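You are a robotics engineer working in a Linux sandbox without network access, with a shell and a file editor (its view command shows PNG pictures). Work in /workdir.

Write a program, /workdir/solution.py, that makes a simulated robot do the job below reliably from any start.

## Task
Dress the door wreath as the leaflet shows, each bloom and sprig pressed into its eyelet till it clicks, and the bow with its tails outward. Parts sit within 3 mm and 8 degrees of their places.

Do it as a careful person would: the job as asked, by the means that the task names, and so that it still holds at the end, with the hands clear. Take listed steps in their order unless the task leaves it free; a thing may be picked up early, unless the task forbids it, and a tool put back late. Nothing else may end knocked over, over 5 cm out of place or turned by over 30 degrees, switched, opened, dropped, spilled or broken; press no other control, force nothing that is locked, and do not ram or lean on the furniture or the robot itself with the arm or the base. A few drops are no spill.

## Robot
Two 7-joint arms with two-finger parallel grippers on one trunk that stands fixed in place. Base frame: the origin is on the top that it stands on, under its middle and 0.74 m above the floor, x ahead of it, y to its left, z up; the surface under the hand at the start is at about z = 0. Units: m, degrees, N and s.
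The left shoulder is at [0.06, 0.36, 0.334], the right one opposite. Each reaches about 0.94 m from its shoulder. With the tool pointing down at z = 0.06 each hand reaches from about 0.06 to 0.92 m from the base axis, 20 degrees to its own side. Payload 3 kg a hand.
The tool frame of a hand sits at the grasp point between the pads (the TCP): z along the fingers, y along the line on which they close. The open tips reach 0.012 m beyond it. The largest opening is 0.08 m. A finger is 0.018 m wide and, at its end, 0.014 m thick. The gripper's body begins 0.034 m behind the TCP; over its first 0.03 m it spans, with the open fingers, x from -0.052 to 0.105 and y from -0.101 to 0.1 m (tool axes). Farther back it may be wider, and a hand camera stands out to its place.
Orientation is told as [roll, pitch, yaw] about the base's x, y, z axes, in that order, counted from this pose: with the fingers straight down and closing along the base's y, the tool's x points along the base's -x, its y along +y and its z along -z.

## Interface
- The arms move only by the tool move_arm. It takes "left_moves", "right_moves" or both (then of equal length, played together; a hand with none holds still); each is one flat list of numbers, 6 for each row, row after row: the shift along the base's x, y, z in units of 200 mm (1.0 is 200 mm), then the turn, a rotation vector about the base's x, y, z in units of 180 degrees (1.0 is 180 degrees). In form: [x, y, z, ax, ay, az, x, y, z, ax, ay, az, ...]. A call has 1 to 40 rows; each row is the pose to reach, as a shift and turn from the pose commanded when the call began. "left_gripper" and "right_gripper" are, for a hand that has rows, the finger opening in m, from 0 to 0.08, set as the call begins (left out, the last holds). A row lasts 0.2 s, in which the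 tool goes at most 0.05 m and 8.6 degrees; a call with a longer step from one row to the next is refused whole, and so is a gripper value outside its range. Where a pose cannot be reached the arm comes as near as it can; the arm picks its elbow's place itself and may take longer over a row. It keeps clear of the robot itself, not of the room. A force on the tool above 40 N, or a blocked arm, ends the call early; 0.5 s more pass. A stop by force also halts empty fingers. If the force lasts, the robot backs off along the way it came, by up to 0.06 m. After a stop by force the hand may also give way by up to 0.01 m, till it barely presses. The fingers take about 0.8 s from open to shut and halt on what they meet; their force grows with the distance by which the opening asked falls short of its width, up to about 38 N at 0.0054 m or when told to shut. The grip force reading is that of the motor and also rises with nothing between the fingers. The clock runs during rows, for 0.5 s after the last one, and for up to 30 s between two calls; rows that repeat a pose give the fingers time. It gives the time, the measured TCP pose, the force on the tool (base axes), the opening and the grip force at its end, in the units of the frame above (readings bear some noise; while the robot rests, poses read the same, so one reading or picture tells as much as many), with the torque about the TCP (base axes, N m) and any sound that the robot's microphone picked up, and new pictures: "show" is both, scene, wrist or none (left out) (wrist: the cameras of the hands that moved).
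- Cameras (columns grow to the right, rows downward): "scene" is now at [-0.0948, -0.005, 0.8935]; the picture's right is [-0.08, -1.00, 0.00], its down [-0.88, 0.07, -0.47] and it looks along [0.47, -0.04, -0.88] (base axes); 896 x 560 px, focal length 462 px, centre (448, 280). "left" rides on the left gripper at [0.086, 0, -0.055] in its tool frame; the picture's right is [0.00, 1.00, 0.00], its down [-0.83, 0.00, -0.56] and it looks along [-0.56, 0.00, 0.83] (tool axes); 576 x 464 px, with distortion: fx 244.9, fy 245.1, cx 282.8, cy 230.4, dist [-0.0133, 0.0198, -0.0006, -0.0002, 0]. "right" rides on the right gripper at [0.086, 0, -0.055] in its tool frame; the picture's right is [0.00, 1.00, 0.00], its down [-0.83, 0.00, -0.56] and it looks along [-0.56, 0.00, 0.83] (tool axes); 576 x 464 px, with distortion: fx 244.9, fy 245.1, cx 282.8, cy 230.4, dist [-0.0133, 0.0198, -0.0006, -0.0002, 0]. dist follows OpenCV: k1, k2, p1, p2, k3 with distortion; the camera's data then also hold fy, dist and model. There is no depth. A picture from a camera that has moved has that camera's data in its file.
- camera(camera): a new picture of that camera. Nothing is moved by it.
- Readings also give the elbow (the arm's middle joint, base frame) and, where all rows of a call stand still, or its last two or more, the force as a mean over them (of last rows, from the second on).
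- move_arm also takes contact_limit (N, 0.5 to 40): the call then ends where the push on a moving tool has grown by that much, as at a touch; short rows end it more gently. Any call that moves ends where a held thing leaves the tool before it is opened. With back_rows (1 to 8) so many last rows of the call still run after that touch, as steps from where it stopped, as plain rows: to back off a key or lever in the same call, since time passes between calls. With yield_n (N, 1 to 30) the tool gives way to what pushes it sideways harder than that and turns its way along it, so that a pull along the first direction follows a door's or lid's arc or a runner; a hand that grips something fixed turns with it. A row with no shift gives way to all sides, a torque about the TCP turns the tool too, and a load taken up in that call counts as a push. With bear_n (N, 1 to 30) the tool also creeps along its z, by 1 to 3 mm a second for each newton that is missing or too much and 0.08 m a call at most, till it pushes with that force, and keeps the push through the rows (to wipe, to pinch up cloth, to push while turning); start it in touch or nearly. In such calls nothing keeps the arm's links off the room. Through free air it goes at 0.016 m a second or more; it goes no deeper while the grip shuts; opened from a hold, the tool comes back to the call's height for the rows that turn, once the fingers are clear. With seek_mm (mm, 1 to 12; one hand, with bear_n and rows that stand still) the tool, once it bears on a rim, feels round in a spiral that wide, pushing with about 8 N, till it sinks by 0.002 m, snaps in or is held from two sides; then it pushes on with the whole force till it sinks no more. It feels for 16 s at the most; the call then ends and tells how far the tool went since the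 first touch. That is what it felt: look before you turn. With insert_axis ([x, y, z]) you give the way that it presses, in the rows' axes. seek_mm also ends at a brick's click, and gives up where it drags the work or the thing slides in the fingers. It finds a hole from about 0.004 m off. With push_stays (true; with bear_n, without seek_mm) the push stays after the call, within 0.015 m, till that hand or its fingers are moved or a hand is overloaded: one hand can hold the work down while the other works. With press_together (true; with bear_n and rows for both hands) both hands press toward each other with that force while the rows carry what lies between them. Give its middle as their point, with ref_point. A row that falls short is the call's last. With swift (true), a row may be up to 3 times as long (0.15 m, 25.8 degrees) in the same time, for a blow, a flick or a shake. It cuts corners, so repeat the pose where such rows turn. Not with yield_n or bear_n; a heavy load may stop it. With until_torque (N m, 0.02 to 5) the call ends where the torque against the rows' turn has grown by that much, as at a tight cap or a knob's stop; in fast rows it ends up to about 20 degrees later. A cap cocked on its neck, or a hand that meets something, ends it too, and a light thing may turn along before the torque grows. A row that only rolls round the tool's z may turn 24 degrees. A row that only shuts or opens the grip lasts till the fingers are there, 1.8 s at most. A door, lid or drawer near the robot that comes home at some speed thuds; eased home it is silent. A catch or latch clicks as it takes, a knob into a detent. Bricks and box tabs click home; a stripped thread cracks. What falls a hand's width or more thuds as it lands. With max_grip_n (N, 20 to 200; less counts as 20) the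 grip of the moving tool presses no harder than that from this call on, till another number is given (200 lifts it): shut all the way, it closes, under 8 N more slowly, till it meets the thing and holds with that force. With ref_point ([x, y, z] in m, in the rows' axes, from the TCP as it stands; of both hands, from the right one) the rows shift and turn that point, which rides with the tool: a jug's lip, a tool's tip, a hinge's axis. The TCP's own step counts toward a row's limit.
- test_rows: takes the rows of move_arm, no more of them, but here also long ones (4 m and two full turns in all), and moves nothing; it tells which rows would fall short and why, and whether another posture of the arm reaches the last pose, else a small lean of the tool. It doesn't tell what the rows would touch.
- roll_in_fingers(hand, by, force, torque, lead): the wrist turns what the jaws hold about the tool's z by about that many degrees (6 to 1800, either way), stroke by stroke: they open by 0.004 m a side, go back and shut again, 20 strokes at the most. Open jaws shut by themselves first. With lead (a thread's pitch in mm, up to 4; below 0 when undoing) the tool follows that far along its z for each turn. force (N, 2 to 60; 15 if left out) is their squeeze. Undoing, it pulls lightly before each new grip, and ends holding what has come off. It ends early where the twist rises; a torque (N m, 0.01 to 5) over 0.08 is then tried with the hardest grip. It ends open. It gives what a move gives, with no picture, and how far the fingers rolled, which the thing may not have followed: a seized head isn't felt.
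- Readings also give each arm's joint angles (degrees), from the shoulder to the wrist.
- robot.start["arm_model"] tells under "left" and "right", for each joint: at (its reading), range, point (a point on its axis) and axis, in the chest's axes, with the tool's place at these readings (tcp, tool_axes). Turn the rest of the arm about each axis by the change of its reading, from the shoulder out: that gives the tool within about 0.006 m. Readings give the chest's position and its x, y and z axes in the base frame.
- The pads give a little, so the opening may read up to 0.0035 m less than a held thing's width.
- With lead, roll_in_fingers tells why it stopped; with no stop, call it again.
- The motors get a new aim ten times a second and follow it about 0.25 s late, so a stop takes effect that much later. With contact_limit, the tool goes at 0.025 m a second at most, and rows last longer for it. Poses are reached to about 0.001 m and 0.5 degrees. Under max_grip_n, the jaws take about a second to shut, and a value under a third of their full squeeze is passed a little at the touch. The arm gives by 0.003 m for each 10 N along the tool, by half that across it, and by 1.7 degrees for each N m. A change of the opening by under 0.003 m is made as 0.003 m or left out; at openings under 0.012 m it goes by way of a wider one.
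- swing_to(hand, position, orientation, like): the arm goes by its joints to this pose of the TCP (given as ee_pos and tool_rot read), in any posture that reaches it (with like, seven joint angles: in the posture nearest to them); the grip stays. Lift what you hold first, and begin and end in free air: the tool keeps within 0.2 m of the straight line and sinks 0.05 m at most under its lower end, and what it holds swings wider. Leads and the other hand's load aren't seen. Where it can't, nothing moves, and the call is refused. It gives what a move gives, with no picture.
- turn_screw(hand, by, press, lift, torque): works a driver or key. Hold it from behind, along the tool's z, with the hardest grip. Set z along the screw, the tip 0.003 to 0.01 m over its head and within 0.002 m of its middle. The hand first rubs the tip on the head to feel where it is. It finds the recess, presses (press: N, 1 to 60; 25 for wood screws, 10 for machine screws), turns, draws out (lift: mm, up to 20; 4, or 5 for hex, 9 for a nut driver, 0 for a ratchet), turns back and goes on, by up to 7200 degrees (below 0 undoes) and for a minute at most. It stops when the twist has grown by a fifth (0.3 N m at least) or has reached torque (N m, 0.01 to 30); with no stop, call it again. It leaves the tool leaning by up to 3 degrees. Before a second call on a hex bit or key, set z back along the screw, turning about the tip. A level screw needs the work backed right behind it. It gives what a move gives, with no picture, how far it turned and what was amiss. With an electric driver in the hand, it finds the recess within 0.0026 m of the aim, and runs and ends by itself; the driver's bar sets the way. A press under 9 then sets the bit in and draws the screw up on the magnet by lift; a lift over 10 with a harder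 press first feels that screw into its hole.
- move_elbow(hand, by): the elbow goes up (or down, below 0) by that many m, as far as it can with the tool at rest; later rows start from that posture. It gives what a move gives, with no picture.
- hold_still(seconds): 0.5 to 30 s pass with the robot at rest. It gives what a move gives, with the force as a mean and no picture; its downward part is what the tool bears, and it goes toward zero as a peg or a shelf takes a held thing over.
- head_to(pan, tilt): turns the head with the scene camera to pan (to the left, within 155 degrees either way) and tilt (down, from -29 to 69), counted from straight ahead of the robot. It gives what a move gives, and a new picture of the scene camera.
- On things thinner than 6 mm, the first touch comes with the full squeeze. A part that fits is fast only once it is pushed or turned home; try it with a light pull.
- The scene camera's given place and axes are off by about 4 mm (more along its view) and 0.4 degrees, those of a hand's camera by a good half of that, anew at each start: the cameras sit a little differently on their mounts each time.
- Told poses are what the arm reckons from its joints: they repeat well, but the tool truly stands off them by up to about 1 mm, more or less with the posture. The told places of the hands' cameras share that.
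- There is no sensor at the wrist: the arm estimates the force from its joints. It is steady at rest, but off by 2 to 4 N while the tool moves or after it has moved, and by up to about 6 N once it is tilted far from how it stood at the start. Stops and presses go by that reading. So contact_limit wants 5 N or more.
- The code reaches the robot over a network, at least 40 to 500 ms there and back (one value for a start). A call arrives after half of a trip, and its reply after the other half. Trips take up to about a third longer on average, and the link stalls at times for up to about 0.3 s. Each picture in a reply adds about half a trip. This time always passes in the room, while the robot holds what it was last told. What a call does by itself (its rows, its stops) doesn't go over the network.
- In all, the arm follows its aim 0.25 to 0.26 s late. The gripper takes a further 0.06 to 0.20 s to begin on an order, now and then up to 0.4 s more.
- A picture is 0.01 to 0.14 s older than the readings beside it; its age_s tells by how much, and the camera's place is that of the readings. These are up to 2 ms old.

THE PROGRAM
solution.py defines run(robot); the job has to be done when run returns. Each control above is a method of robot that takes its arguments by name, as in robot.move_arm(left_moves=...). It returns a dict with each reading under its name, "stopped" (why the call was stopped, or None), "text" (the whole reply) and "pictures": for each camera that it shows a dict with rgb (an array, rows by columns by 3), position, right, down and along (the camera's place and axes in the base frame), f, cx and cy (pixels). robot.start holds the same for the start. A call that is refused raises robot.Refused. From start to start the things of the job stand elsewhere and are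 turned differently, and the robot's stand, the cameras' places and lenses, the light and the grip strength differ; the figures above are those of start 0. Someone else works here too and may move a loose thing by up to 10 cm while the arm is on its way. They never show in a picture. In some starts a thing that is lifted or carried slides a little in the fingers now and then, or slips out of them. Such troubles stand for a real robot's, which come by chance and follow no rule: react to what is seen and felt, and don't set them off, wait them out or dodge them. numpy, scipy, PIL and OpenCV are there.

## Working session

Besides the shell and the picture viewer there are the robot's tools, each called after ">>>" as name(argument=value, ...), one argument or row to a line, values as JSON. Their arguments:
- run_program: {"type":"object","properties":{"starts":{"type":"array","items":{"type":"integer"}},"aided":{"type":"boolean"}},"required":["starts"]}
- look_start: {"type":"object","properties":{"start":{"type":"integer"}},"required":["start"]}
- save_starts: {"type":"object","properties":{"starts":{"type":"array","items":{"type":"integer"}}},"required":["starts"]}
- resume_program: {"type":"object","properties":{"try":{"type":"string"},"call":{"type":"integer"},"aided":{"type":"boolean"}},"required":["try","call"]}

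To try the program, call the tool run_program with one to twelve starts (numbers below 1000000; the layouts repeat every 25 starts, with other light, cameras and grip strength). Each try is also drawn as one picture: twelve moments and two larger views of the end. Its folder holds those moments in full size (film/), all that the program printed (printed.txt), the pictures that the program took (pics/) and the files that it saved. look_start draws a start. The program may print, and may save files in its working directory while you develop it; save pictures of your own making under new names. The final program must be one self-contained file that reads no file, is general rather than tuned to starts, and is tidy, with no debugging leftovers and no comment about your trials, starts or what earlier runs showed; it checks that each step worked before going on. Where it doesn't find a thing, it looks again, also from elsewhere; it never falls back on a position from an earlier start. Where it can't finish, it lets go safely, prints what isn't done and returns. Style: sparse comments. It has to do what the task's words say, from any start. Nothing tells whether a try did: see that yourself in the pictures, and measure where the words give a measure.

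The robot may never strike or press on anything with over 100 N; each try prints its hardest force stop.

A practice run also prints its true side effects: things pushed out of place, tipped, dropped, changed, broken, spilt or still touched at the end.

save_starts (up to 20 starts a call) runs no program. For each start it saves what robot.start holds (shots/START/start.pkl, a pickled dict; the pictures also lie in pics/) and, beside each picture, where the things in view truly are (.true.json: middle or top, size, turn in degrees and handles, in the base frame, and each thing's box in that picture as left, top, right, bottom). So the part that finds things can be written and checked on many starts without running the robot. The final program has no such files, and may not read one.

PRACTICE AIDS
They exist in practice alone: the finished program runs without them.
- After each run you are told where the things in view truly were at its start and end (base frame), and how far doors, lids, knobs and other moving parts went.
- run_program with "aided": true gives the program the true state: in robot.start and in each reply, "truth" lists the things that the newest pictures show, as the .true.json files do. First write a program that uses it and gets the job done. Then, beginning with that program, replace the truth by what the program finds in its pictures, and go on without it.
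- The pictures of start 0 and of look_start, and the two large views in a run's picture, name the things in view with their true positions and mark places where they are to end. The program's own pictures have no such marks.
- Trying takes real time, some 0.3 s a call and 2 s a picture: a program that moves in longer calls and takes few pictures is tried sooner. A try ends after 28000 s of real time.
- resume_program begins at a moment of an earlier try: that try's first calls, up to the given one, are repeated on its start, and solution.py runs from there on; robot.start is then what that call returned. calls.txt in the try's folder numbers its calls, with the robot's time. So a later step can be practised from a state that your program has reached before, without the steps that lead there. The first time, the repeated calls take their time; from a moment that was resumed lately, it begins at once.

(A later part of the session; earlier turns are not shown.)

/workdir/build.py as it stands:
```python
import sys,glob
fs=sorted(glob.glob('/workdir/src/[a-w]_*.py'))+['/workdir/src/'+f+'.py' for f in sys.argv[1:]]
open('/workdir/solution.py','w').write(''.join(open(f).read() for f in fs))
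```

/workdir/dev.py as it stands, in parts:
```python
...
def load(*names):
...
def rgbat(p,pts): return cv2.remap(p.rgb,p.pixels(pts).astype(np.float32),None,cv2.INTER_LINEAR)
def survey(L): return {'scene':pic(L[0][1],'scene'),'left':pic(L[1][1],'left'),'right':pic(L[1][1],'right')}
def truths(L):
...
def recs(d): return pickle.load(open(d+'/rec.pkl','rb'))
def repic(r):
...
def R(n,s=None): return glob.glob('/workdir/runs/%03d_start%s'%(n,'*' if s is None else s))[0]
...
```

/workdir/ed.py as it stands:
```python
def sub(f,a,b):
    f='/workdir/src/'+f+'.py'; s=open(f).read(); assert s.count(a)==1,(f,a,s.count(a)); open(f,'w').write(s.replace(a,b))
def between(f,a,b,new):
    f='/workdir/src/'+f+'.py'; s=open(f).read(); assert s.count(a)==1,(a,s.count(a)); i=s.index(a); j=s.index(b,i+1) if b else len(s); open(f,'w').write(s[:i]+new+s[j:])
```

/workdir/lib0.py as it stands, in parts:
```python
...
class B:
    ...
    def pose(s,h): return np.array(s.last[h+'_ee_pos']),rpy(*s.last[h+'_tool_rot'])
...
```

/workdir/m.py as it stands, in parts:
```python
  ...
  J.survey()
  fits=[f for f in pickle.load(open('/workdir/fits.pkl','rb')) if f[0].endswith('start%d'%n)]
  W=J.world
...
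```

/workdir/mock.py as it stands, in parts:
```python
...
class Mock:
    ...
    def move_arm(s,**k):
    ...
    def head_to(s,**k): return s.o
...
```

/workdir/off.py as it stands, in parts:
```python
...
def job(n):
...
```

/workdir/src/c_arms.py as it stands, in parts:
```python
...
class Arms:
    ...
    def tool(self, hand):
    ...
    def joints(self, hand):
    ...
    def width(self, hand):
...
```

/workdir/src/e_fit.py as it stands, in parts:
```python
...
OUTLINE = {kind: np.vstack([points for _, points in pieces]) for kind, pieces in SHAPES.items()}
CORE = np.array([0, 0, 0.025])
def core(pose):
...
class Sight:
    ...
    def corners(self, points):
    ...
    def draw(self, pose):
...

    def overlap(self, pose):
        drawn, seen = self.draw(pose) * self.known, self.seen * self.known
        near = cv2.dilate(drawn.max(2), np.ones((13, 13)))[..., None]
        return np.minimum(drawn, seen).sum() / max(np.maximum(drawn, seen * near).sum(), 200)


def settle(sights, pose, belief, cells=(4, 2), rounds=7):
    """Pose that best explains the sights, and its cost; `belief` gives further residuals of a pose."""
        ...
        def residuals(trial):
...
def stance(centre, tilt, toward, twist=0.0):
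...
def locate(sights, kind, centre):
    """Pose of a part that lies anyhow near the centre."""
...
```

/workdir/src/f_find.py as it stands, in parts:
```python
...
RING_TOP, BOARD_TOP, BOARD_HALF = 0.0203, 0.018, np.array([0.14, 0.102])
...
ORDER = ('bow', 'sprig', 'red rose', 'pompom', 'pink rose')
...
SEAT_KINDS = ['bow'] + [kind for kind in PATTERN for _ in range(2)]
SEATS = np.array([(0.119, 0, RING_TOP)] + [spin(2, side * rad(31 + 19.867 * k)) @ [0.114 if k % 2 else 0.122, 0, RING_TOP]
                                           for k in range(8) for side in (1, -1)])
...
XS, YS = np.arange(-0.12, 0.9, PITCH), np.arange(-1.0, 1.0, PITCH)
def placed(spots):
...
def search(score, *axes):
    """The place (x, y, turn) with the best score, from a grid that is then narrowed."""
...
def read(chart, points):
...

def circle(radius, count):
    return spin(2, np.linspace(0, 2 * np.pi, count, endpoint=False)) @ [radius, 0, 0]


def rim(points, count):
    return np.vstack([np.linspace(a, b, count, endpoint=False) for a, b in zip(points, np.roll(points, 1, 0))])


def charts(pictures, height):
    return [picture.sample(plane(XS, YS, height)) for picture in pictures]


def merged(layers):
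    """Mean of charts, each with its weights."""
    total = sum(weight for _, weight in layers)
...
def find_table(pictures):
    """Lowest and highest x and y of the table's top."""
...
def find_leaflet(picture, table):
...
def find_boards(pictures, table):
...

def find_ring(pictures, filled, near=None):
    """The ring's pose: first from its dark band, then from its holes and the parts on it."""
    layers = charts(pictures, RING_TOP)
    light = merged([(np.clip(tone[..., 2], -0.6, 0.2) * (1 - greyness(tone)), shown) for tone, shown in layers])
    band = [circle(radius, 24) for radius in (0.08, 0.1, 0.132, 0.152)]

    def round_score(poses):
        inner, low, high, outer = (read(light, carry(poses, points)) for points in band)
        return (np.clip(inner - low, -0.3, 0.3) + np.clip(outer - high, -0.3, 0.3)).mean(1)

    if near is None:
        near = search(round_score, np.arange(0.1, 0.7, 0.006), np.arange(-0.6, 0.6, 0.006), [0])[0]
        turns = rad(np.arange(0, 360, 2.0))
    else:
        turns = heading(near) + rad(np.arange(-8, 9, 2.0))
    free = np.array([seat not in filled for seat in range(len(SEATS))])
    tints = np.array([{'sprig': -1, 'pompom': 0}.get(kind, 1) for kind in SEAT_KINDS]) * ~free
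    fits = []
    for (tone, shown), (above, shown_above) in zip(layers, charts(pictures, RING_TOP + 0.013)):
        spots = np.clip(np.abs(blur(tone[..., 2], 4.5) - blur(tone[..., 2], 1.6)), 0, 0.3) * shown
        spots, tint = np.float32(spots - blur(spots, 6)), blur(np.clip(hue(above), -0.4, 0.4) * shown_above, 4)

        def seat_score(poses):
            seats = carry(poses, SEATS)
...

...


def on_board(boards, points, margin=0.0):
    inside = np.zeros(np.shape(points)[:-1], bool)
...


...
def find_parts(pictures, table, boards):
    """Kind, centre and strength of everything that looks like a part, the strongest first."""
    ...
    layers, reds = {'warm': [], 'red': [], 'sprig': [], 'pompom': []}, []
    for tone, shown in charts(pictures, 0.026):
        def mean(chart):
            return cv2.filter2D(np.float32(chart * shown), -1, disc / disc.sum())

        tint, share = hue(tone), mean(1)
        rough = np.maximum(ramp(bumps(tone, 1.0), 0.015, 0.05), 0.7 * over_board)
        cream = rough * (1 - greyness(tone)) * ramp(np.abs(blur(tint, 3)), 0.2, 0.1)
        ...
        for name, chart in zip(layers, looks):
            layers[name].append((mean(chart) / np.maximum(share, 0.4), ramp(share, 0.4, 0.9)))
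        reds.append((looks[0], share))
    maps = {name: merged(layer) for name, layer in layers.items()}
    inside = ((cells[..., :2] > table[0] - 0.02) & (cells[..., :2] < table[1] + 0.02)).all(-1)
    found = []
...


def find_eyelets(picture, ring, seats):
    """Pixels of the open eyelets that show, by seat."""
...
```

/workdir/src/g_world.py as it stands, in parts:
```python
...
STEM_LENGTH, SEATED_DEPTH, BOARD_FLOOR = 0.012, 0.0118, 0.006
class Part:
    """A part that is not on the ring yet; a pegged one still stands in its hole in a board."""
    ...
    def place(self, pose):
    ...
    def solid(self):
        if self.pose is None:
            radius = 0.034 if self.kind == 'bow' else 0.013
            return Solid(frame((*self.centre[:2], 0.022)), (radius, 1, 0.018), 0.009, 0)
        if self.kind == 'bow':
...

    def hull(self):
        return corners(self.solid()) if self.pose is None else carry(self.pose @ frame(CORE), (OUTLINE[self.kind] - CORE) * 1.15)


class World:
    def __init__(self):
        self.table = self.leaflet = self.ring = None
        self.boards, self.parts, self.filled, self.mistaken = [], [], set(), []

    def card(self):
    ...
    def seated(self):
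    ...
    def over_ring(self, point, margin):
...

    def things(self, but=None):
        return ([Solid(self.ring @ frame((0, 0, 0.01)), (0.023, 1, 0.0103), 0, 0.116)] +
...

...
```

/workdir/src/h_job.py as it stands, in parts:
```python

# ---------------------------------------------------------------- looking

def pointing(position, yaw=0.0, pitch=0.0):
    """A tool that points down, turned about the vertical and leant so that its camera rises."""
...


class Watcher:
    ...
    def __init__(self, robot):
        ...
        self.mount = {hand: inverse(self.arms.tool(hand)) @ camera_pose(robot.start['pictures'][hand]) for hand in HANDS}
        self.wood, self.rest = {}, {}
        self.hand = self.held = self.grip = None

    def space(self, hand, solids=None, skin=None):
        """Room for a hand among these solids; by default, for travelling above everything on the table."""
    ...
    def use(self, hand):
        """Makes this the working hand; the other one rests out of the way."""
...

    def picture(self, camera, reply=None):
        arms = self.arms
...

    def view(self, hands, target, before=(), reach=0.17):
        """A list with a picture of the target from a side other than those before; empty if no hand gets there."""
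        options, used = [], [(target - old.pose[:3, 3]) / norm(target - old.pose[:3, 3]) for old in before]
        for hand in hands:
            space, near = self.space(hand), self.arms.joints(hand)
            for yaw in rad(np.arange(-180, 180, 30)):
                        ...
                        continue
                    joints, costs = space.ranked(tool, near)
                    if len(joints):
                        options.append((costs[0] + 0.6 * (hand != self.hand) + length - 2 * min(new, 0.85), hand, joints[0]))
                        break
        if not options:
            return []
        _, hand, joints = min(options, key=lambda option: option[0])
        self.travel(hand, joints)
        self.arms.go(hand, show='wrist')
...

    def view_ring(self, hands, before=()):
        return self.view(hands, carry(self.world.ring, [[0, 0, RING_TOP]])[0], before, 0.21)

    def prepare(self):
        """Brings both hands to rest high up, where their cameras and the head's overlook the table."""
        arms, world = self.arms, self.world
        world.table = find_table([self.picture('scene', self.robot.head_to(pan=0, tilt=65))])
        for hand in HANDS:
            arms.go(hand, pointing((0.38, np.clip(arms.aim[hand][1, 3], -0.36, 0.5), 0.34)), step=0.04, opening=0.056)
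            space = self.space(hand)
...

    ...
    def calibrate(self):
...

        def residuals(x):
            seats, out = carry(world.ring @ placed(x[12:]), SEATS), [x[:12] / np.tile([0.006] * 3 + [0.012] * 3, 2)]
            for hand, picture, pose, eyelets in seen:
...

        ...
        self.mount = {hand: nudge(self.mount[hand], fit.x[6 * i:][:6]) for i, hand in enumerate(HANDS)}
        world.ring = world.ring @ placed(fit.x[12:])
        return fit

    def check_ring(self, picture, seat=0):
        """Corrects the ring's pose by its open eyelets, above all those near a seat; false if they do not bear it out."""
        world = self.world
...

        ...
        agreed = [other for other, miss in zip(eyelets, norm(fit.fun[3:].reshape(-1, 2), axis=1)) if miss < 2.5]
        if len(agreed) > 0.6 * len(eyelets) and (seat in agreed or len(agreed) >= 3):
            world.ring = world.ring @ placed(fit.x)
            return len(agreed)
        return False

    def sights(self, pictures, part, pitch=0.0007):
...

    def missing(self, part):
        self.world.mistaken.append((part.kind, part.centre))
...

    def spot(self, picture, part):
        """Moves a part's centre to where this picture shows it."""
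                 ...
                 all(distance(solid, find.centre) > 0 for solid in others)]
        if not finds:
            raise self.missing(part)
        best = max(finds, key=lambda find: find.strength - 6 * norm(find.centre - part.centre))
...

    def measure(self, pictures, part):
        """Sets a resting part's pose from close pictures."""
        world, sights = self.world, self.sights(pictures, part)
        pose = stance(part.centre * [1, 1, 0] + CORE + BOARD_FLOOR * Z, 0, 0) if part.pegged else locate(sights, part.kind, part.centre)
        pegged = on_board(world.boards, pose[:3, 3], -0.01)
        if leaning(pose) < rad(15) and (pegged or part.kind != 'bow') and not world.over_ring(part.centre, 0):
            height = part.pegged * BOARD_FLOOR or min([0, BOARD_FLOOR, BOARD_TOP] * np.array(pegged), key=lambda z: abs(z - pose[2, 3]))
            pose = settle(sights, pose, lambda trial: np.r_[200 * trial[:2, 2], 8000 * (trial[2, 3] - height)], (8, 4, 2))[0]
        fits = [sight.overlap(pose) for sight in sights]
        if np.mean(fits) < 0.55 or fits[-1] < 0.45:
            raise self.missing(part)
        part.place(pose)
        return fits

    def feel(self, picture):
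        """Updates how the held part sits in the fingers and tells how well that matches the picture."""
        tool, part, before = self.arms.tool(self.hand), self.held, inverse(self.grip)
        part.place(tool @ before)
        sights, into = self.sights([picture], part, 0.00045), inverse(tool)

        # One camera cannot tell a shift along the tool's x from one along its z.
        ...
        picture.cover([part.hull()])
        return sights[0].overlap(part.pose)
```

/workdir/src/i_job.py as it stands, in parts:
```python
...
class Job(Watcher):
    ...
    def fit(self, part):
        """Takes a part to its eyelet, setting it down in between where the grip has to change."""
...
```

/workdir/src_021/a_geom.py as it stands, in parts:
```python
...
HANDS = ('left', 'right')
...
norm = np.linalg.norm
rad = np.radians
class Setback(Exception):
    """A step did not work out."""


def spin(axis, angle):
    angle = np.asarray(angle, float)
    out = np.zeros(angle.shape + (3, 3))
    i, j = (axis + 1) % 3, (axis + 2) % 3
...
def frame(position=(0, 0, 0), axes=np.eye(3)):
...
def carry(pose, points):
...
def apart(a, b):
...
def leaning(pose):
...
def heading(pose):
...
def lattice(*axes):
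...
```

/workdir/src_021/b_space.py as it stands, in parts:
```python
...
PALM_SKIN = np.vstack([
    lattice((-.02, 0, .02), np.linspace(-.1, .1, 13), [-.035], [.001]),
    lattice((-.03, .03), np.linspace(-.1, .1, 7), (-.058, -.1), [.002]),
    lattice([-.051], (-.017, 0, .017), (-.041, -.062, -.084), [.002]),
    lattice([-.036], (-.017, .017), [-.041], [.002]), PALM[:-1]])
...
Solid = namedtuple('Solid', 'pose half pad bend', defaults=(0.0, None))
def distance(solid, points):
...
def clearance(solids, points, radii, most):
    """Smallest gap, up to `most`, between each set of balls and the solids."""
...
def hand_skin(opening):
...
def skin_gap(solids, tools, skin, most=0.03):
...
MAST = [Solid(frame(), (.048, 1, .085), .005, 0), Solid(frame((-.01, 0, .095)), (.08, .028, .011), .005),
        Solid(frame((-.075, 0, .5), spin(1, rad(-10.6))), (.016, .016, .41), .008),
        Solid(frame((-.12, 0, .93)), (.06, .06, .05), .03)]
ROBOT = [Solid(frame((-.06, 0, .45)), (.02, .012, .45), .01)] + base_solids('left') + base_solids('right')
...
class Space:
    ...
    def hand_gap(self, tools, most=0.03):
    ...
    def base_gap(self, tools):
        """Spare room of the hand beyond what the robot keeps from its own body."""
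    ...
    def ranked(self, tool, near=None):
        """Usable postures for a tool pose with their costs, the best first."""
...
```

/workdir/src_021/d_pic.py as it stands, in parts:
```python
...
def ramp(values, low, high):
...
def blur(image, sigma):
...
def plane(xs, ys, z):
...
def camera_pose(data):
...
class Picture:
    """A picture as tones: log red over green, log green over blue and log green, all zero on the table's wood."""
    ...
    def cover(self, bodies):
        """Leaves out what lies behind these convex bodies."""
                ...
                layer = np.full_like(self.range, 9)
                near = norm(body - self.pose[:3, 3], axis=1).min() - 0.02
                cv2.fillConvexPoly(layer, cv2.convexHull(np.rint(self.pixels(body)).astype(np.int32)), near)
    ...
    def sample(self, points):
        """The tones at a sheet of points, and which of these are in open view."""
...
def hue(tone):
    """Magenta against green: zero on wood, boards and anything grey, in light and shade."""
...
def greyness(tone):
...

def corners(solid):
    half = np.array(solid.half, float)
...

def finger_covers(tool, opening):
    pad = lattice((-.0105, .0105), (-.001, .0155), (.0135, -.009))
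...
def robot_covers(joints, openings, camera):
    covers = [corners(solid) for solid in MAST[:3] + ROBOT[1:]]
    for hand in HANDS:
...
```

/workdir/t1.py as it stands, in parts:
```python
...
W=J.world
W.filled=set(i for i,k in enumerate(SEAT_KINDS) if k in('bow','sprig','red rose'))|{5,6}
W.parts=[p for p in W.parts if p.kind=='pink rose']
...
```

```bash
cd /workdir && rm -rf src_025 && cp -r src src_025 && cat > e1.py <<'E'
from ed import *
# covers
between('d_pic','def corners(solid):','def finger_covers','''def circle(radius, count):
    return spin(2, np.linspace(0, 2 * np.pi, count, endpoint=False)) @ [radius, 0, 0]


def slices(solid, count=1):
    """Convex bodies that together hold what there is of a solid above the table."""
    x, y, z = np.array(solid.half) + solid.pad
    ground = lattice((-x, x), (-y, y), [0]) if solid.bend is None else circle(1.04 * (x + solid.bend), 12)
    levels = np.linspace(-z, z, count + 1)
    return [np.maximum(carry(solid.pose, np.vstack([ground + low * Z, ground + high * Z])), [-9, -9, 0])
            for low, high in zip(levels, levels[1:])]


''')
sub('d_pic',"covers = [corners(solid) for solid in MAST[:3] + ROBOT[1:]]","covers = [body for solid in MAST[:3] + ROBOT[1:] if solid.half[2] > 0.01 for body in slices(solid, 10)]")
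sub('d_pic',"near = norm(body - self.pose[:3, 3], axis=1).min() - 0.02","near = norm(body - self.pose[:3, 3], axis=1).min() - 0.01")
between('f_find','def circle(radius, count):','def rim(','')
sub('g_world',"return corners(self.solid()) if self.pose is None else carry(self.pose @ frame(CORE), (OUTLINE[self.kind] - CORE) * 1.15)",
"""if self.pose is None:
            return slices(self.solid())[0]
        return carry(self.pose @ frame(CORE), (OUTLINE[self.kind] - CORE) * 1.15)""")
E
python e1.py; cat > t5.py <<'E'
from off import *
def rough(part,space,opening):
    low=np.array([-np.pi,rad(-32),rad(-14),-.013,-.003,0]); high=np.array([np.pi,rad(62),rad(14),.013,.003,.012])
    random=np.random.default_rng(0); tries=random.uniform(low,high,(4000,6)); out=[]
    for spread in (.1,.05,.025,0):
        tools=pointing(part.solid().pose[:3,3],tries[:,0],tries[:,1])@frame((0,0,0),spin(0,tries[:,2]))@frame(-tries[:,3:])
        flaws=(tries[:,3]/.008)**2+(tries[:,5]/.008)**2+(tries[:,4]/.004)**2+4*np.abs(tools[:,:3,1]@part.pose[:3,2])
        room=np.minimum(space.base_gap(tools),space.hand_gap(tools,.012)-.002)
        room=np.minimum(room,skin_gap([part.solid()],tools,hand_skin(opening+.004)[:len(PALM_SKIN)]))
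        out.append((tries,tools,flaws,room))
        best=tries[np.argsort(flaws*.0007-np.minimum(room,.006))[:100]]
        tries=np.clip(np.repeat(best,15,0)+spread*random.normal(size=(1500,6))*(high-low),low-[9,0,0,0,0,0],high+[9,0,0,0,0,0])
    return [np.concatenate(x) for x in zip(*out)]
fits=pickle.load(open('/workdir/fits.pkl','rb'))
for n,kind,c in ((4,'pompom',(.199,.304)),(9,'pompom',(.18,.331)),(18,'red rose',(.175,.325)),(5,'sprig',(.416,-.055))):
  G,J,T=job(n); globals().update({k:v for k,v in G.items() if k[0]!='_' and k not in('run',)}); W=J.world
  part=min(W.parts,key=lambda p:norm(p.centre[:2]-c))
  f=[f for f in fits if f[0].endswith('start%d'%n) and norm(core(f[3])[:2]-c)<.03]
  tr=min(T,key=lambda t:norm(np.array(t['centre'][:2])-c))
  part.pose=f[0][3] if f and tr['tilt']>10 else stance(np.r_[tr['centre'][:2],.025],0,0)
  if kind=='pompom': part.pose=stance(core(part.pose),rad(49),np.arctan2(part.pose[1,2],part.pose[0,2]))
  part.pose[2,3]-=carry(part.pose,OUTLINE[kind])[:,2].min(); part.place(part.pose)
  print(n,part.kind,part.centre,tr['centre'],part.pose[:3,2])
  for mode in ('later kinds','none'):
    W.parts=[p for p in W.parts if p is part or (mode!='none' and ORDER.index(p.kind)>ORDER.index(kind))]
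    for opening in (.05,):
      t0=time.time(); space=J.space('right',W.things(part),hand_skin(opening))
      tries,tools,flaws,room=rough(part,space,opening)
      i=np.argmin(flaws*.0007-np.minimum(room,.006)); j=np.argmax(room)
      print('  ',mode,opening,'n',(room>0).sum(),'%.1fs'%(time.time()-t0),*['| %s %s flaw %.1f room %.1f'%(np.degrees(tries[k,:3]).round(),(tries[k,3:]*1e3).round(),flaws[k],room[k]*1e3) for k in (i,j)])
E
python build.py x_dev; python t5.py
```

```text
4 pompom [0.2017 0.3038 0.0183] [0.199, 0.304, 0.014] [ 0.5289 -0.5383  0.6561]
   later kinds 0.05 n 1111 0.9s | [164. -18.  11.] [8. 1. 9.] flaw 3.0 room 7.1 | [158. -22.   0.] [12. -2. 12.] flaw 5.8 room 8.1
   none 0.05 n 2510 0.7s | [171. -17.   4.] [ 5. -1.  4.] flaw 2.2 room 6.1 | [-175.  -23.    1.] [13.  2. 12.] flaw 7.2 room 10.0
9 pompom [0.18   0.331  0.0183] [0.18, 0.331, 0.014] [0.7547 0.     0.6561]
   later kinds 0.05 n 60 0.9s | [144. -24. -11.] [-4. -2. 11.] flaw 3.3 room 1.7 | [-49.  47.  14.] [-13.   1.  11.] flaw 6.2 room 2.0
   none 0.05 n 318 0.7s | [-166.  -23.   11.] [-3. -3. 11.] flaw 2.7 room 3.1 | [182. -22.   6.] [-12.  -1.  12.] flaw 4.7 room 4.3
18 red rose [0.175 0.325 0.025] [0.175, 0.325, 0.021] [0. 0. 1.]
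   later kinds 0.05 n 13 1.0s | [191. -25.  12.] [-5. -3. 11.] flaw 3.5 room 1.1 | [193. -25.   0.] [-13.   0.  12.] flaw 4.8 room 1.6
   none 0.05 n 687 0.8s | [-169.  -24.   14.] [-8. -3. 12.] flaw 4.7 room 6.1 | [-172.  -23.   14.] [-13.  -2.  12.] flaw 6.0 room 6.9
5 sprig [ 0.4235 -0.0542  0.0158] [0.416, -0.055, 0.013] [ 0.7084 -0.5442  0.4494]
   later kinds 0.05 n 2763 0.7s | [-78. -13. -12.] [ 7. -1. 12.] flaw 5.5 room 6.1 | [-75. -18. -12.] [13. -1. 12.] flaw 7.0 room 8.2
   none 0.05 n 2793 0.7s | [-78.  -3. -12.] [ 5.  1. 12.] flaw 5.3 room 5.7 | [-73. -17. -11.] [13.  2. 12.] flaw 7.2 room 8.2
```

```bash
cd /workdir && cat > t6.py <<'E'
from dev import *
out=[]
for s in range(12):
  rs=recs(R(25,s)); n=0
  for i,r in enumerate(rs[:-2]):
    if r['camera']=='scene' and rs[i+1]['camera']=='left' and rs[i+2]['camera']=='right':
        n+=1
        if n>2: break
        P=[repic(x) for x in rs[i:i+3]]; a=[];b=[]
        for t in {tuple(t['centre']):t for x in rs[i:i+3] for t in x['truth'] or []}.values():
            if 'rose' in t['name']:
                c=np.array(t['centre'])*[1,1,0]+[0,0,.026]; g=np.arange(-7,8)*.002; num=den=0
                for p in P:
                    tone,sh=p.sample(plane(g+c[0],g+c[1],.026)); num+=(ramp(tone[...,0]+tone[...,1],.4,.9)*sh).sum(); den+=(ramp(hue(tone),.2,.5)*sh).sum()
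                if den>30: out.append((round(float(num/den),2),s))
v=np.array([o[0] for o in out]); print(np.histogram(v,np.arange(0,1.21,.1))[0], [o for o in out if .15<o[0]<.7])
E
python t6.py
```

```text
[96  0  0  0  0  0  0  2 44 38  1  0] []
```

```bash
cd /workdir && cat > e2.py <<'E'
from ed import *
between('f_find','def find_ring(','def on_board','''def find_band(pictures):
    """The middle of the ring, from its dark band."""
    light = merged([(np.clip(tone[..., 2], -0.6, 0.2) * (1 - greyness(tone)), shown)
                    for tone, shown in charts(pictures, RING_TOP)])
    band = [circle(radius, 24) for radius in (0.08, 0.1, 0.132, 0.152)]

    def score(poses):
        inner, low, high, outer = (read(light, carry(poses, points)) for points in band)
        return (np.clip(inner - low, -0.3, 0.3) + np.clip(outer - high, -0.3, 0.3)).mean(1)

    return search(score, np.arange(0.1, 0.7, 0.006), np.arange(-0.6, 0.6, 0.006), [0])[0][:3, 3]


def find_ring(pictures, filled, near, play):
    """The ring's pose in each picture, from its holes and the parts on it; all agree on its turn, within the play."""
    free = np.array([seat not in filled for seat in range(len(SEATS))])
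    tints = np.array([{'sprig': -1, 'pompom': 0}.get(kind, 1) for kind in SEAT_KINDS]) * ~free

    def scorer(picture):
        (tone, shown), (above, shown_above) = (picture.sample(plane(XS, YS, RING_TOP + z)) for z in (0, 0.013))
        spots = np.clip(np.abs(blur(tone[..., 2], 4.5) - blur(tone[..., 2], 1.6)), 0, 0.3) * shown
        spots, tint = np.float32(spots - blur(spots, 6)), blur(np.clip(hue(above), -0.4, 0.4) * shown_above, 4)
        return lambda poses: (read(spots, carry(poses, SEATS)) * free + 0.4 * read(tint, carry(poses, SEATS)) * tints).mean(1)

    scores, places = [scorer(picture) for picture in pictures], near[:2, 3, None] + np.arange(-0.018, 0.019, 0.003)
    turn = max(heading(near) + np.arange(-play, play, rad(1.5)),
               key=lambda turn: sum(score(placed(lattice(*places, [turn]))).max() for score in scores))
    return [search(score, *places, turn + rad([-1.5, 0, 1.5]))[0] for score in scores]


''')
sub('f_find','''    for tone, shown in charts(pictures, 0.026):
        def mean(chart):
            return cv2.filter2D(np.float32(chart * shown), -1, disc / disc.sum())

        tint, share = hue(tone), mean(1)
''','''    for picture, (tone, shown) in zip(pictures, charts(pictures, 0.026)):
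        def mean(chart):
            return cv2.filter2D(np.float32(chart * shown), -1, disc / disc.sum())

        tint, share = hue(tone), mean(1)
        weight = ramp(share, 0.4, 0.9) * np.maximum(0.55 / norm(cells - picture.pose[:3, 3], axis=-1), 1) ** 2
''')
sub('f_find',"np.maximum(share, 0.4), ramp(share, 0.4, 0.9)))","np.maximum(share, 0.4), weight))")
sub('f_find',"inside = ((cells[..., :2] > table[0] - 0.02) & (cells[..., :2] < table[1] + 0.02)).all(-1)","inside = ((cells[..., :2] > table[0]) & (cells[..., :2] < table[1] + 0.02)).all(-1)")

sub('g_world',"self.boards, self.parts, self.filled, self.mistaken = [], [], set(), []","self.boards, self.parts, self.filled, self.doubts = [], [], set(), []")
between('g_world','    def things(self, but=None):',None,'''    def fixtures(self):
        return ([Solid(self.ring @ frame((0, 0, 0.01)), (0.023, 1, 0.0103), 0, 0.116)] +
                [Solid(board @ frame((0, 0, 0.008)), (*BOARD_HALF, 0.009), 0.001) for board in self.boards] +
                [part.solid() for part in self.seated()])

    def things(self, but=None):
        return self.fixtures() + [part.solid() for part in self.parts if part is not but]

    def take_stock(self, pictures):
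        """Lists the parts that are not on the ring yet; those that have not moved keep what is known of them."""
        def worth(kind, find):
            doubts = sum(kind == name and norm(find.centre - centre) < 0.025 for name, centre in self.doubts)
            if kind == 'bow':
                return max(find.length - 0.046, 0) / 0.02 - find.strength - doubts
            return find.strength - 0.3 * doubts - 0.3 * (kind == 'pompom' and self.over_ring(find.centre, 0.017))

        taken = [part.solid() for part in self.seated()] + MAST + ROBOT
        finds = [find for find in find_parts(pictures, self.table, self.boards)
                 if all(distance(solid, find.centre) > 0.008 for solid in taken)]
        parts, reds = [], [find for find in finds if find.kind == 'red rose']
        if reds and self.free('bow'):
            bow = max(reds, key=lambda find: worth('bow', find))
            loops = [find for find in reds if norm(find.centre - bow.centre) < 0.05 and abs(find.length - bow.length) < 0.004]
            parts.append(Part('bow', np.mean([find.centre for find in loops], 0)))
        for kind in ('red rose', 'pink rose', 'sprig', 'pompom'):
            same = [find for find in finds if find.kind == kind and all(norm(find.centre - part.centre) > 0.03 for part in parts)]
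            same.sort(key=lambda find: -worth(kind, find))
            parts += [Part(kind, find.centre) for find in same[:len(self.free(kind))]]
        self.parts = [next((old for old in self.parts if old.kind == part.kind and
                            norm((old.centre - part.centre)[:2]) < 0.014), part) for part in parts]
''')

sub('e_fit','''    def overlap(self, pose):
        drawn, seen = self.draw(pose) * self.known, self.seen * self.known
        near = cv2.dilate(drawn.max(2), np.ones((13, 13)))[..., None]
        return np.minimum(drawn, seen).sum() / max(np.maximum(drawn, seen * near).sum(), 200)
''','''    def match(self, pose):
        """How well the drawn part overlaps what is seen, and the share of it that is in view."""
        whole = self.draw(pose)
        drawn, seen = whole * self.known, self.seen * self.known
        near = cv2.dilate(drawn.max(2), np.ones((13, 13)))[..., None]
        return np.minimum(drawn, seen).sum() / max(np.maximum(drawn, seen * near).sum(), 200), drawn.sum() / max(whole.sum(), 1)
''')

between('h_job','    def picture(self, camera, reply=None):','    def view(','''    def picture(self, camera, reply=None, whole=False):
        """The newest picture of a camera, without the robot and, unless whole, without the leaflet."""
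        arms = self.arms
        data = (reply or arms.reply)['pictures'][camera]
        covers = robot_covers({hand: arms.joints(hand) for hand in HANDS}, {hand: arms.width(hand) for hand in HANDS}, camera)
        pose = camera_pose(data)
        if camera in HANDS:
            pose = arms.tool(camera) @ self.mount[camera]
            covers += finger_covers(arms.tool(camera), arms.width(camera))
        picture = Picture(data, pose, covers + ([] if whole else [self.world.card()]), self.wood.get(camera))
        self.wood[camera] = picture.wood
        return picture

''')
sub('h_job','''                    joints, costs = space.ranked(tool, near)
                    if len(joints):
                        options.append((costs[0] + 0.6 * (hand != self.hand) + length - 2 * min(new, 0.85), hand, joints[0]))
                        break
''','''                    joints, costs = space.ranked(tool, near)
                    if len(joints):
                        line = target - np.linspace(0.04, reach * length, 12)[:, None] * sightline
                        hidden = clearance(tall, line, np.zeros(12), 0.03) < 0.02
                        cost = costs[0] + 0.6 * (hand != self.hand) + length - 2 * min(new, 0.85) + 4 * hidden
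                        options.append((cost, hand, joints[0]))
                        break
''')
sub('h_job','''for old in before]
        for hand in hands:''','''for old in before]
        tall = self.world.room()[1:] + MAST + ROBOT
        for hand in hands:''')
sub('h_job',"find_table([self.picture('scene', self.robot.head_to(pan=0, tilt=65))])","find_table([self.picture('scene', self.robot.head_to(pan=0, tilt=65), True)])")
sub('h_job',"step=0.04, opening=0.056)","step=0.04, opening=AJAR)")
between('h_job','    def survey(','        def residuals(x):\n            seats, out','''    def survey(self, spots=()):
        """Finds everything anew, with a closer look at these spots."""
        self.use(None)
        world, pictures = self.world, [self.picture('scene', self.robot.head_to(pan=0, tilt=65), True)]
        self.arms.reply = self.robot.move_arm(left_moves=[0.0] * 6, right_moves=[0.0] * 6, show='wrist')
        pictures += [self.picture(hand, whole=True) for hand in HANDS]
        world.table = find_table(pictures)
        world.leaflet = find_leaflet(pictures[0], world.table)
        for picture in pictures:
            picture.cover([world.card()])
        world.boards = find_boards(pictures, world.table)
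        middle = find_band(pictures)
        if self.calibrated:
            close = self.view(HANDS, middle + RING_TOP * Z, reach=0.21)
            if close and self.check_ring(close[0]) < min(3, len(world.free())):
                ring = find_ring(close, world.filled, frame(middle, world.ring[:3, :3]), rad(36))[0]
                if np.greater(apart(ring, world.ring), (0.004, rad(2))).any():
                    world.ring = ring
                    self.check_ring(close[0])
            pictures += close
        else:
            world.ring = frame(middle)
        for spot in spots:
            pictures += self.view(HANDS, np.r_[spot[:2], 0.02], reach=0.26)
        world.take_stock(pictures)

    def calibrate(self):
        """Finds the ring's exact pose and how each camera sits on its hand, from eyelets seen from three sides."""
        world, views = self.world, []
        for hand in HANDS:
            pictures = []
            for _ in range(3):
                pictures += self.view([hand], world.ring[:3, 3] + RING_TOP * Z, pictures, 0.21)
            views += [(hand, picture) for picture in pictures]
        if len(views) < 4:
            raise Setback('the hands do not get a look at the ring')
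        rings = find_ring([picture for _, picture in views], world.filled, world.ring, np.pi)
        seen = [(hand, picture, picture.pose, find_eyelets(picture, ring, world.free()))
                for (hand, picture), ring in zip(views, rings)]
        if sum(len(eyelets) >= 6 for *_, eyelets in seen) < 4 or len(set().union(*(view[3] for view in seen))) < 15:
            raise Setback('the ring does not show clearly')
        world.ring = rings[0]

''')
sub('h_job','''    def view_ring(self, hands, before=()):
        return self.view(hands, carry(self.world.ring, [[0, 0, RING_TOP]])[0], before, 0.21)

''','')
sub('h_job','''        world.ring = world.ring @ placed(fit.x[12:])
        return fit
''','''        world.ring, self.calibrated = world.ring @ placed(fit.x[12:]), True
        return fit
''')
sub('h_job',"self.wood, self.rest = {}, {}","self.wood, self.rest, self.calibrated = {}, {}, False")
sub('h_job','''"""Corrects the ring's pose by its open eyelets, above all those near a seat; false if they do not bear it out."""''','''"""Corrects the ring's pose by its open eyelets, above all those near a seat; tells how many bear it out."""''')
sub('h_job','''        if len(agreed) > 0.6 * len(eyelets) and (seat in agreed or len(agreed) >= 3):
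            world.ring = world.ring @ placed(fit.x)
            return len(agreed)
        return False
''','''        if len(agreed) <= 0.6 * len(eyelets):
            return 0
        world.ring = world.ring @ placed(fit.x)
        return len(agreed)

    def seated_show(self, picture):
        """True unless the picture shows that the parts on the ring are not where they should be."""
        matches = [self.sights([picture], part)[0].match(part.pose) for part in self.world.seated()]
        fits = [fit for fit, share in matches if share > 0.7]
        return bool(matches) and (not fits or np.median(fits) > 0.5)
''')
between('h_job','    def missing(','    def spot(','')
sub('h_job','''        if not finds:
            raise self.missing(part)''','''        if not finds:
            raise Missing('the %s is not where it was seen' % part.kind)''')
between('h_job','    def measure(','    def feel(','''    def measure(self, pictures, part):
        """Sets a resting part's pose from close pictures; on a flat top it stands upright or lies on stem and head."""
        world, sights = self.world, self.sights(pictures, part)
        pose = part.pose if part.pegged else locate(sights, part.kind, part.centre)
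        tip, tilt = pose[:3, 3], leaning(pose)
        raised = on_board(world.boards, tip, -0.01)
        if tilt < rad(15) and (raised or part.kind != 'bow') and not world.over_ring(tip, 0):
            heights = [BOARD_FLOOR] if part.pegged else [BOARD_FLOOR, BOARD_TOP] if raised else [0]
            height = min(heights, key=lambda z: abs(z - tip[2]))
            pose = settle(sights, pose, lambda trial: np.r_[200 * trial[:2, 2], 8000 * (trial[2, 3] - height)], (8, 4, 2))[0]
        elif (part.kind == 'pompom' and abs(tilt - POMPOM_LIES) < rad(16) and not world.over_ring(core(pose), 0.012) and
              (raised or not on_board(world.boards, tip, 0.003)) and raised == on_board(world.boards, core(pose))):
            pose = settle(sights, pose, lambda trial: [1000 * (leaning(trial) - POMPOM_LIES)], (8, 4, 2))[0]
        fits, shares = np.transpose([sight.match(pose) for sight in sights])
        if fits @ shares < 0.55 * max(shares.sum(), 0.4) or (shares[-1] > 0.5 and fits[-1] < 0.4):
            raise Missing('the %s is not where it was seen' % part.kind)
        part.place(pose)
        return fits

''')
sub('h_job',"return sights[0].overlap(part.pose)","return sights[0].match(part.pose)[0]")
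sub('h_job','''def pointing(position''','''AJAR, POMPOM_LIES = 0.052, rad(48.5)


def pointing(position''')
sub('h_job','''# ---------------------------------------------------------------- looking

''','''# ---------------------------------------------------------------- looking

''')
sub('a_geom','''    """A step did not work out."""
''','''    """A step did not work out."""


class Missing(Setback):
    """A close look does not show the part that was expected."""
''')
E
python e2.py
```

```text
(no output)
```

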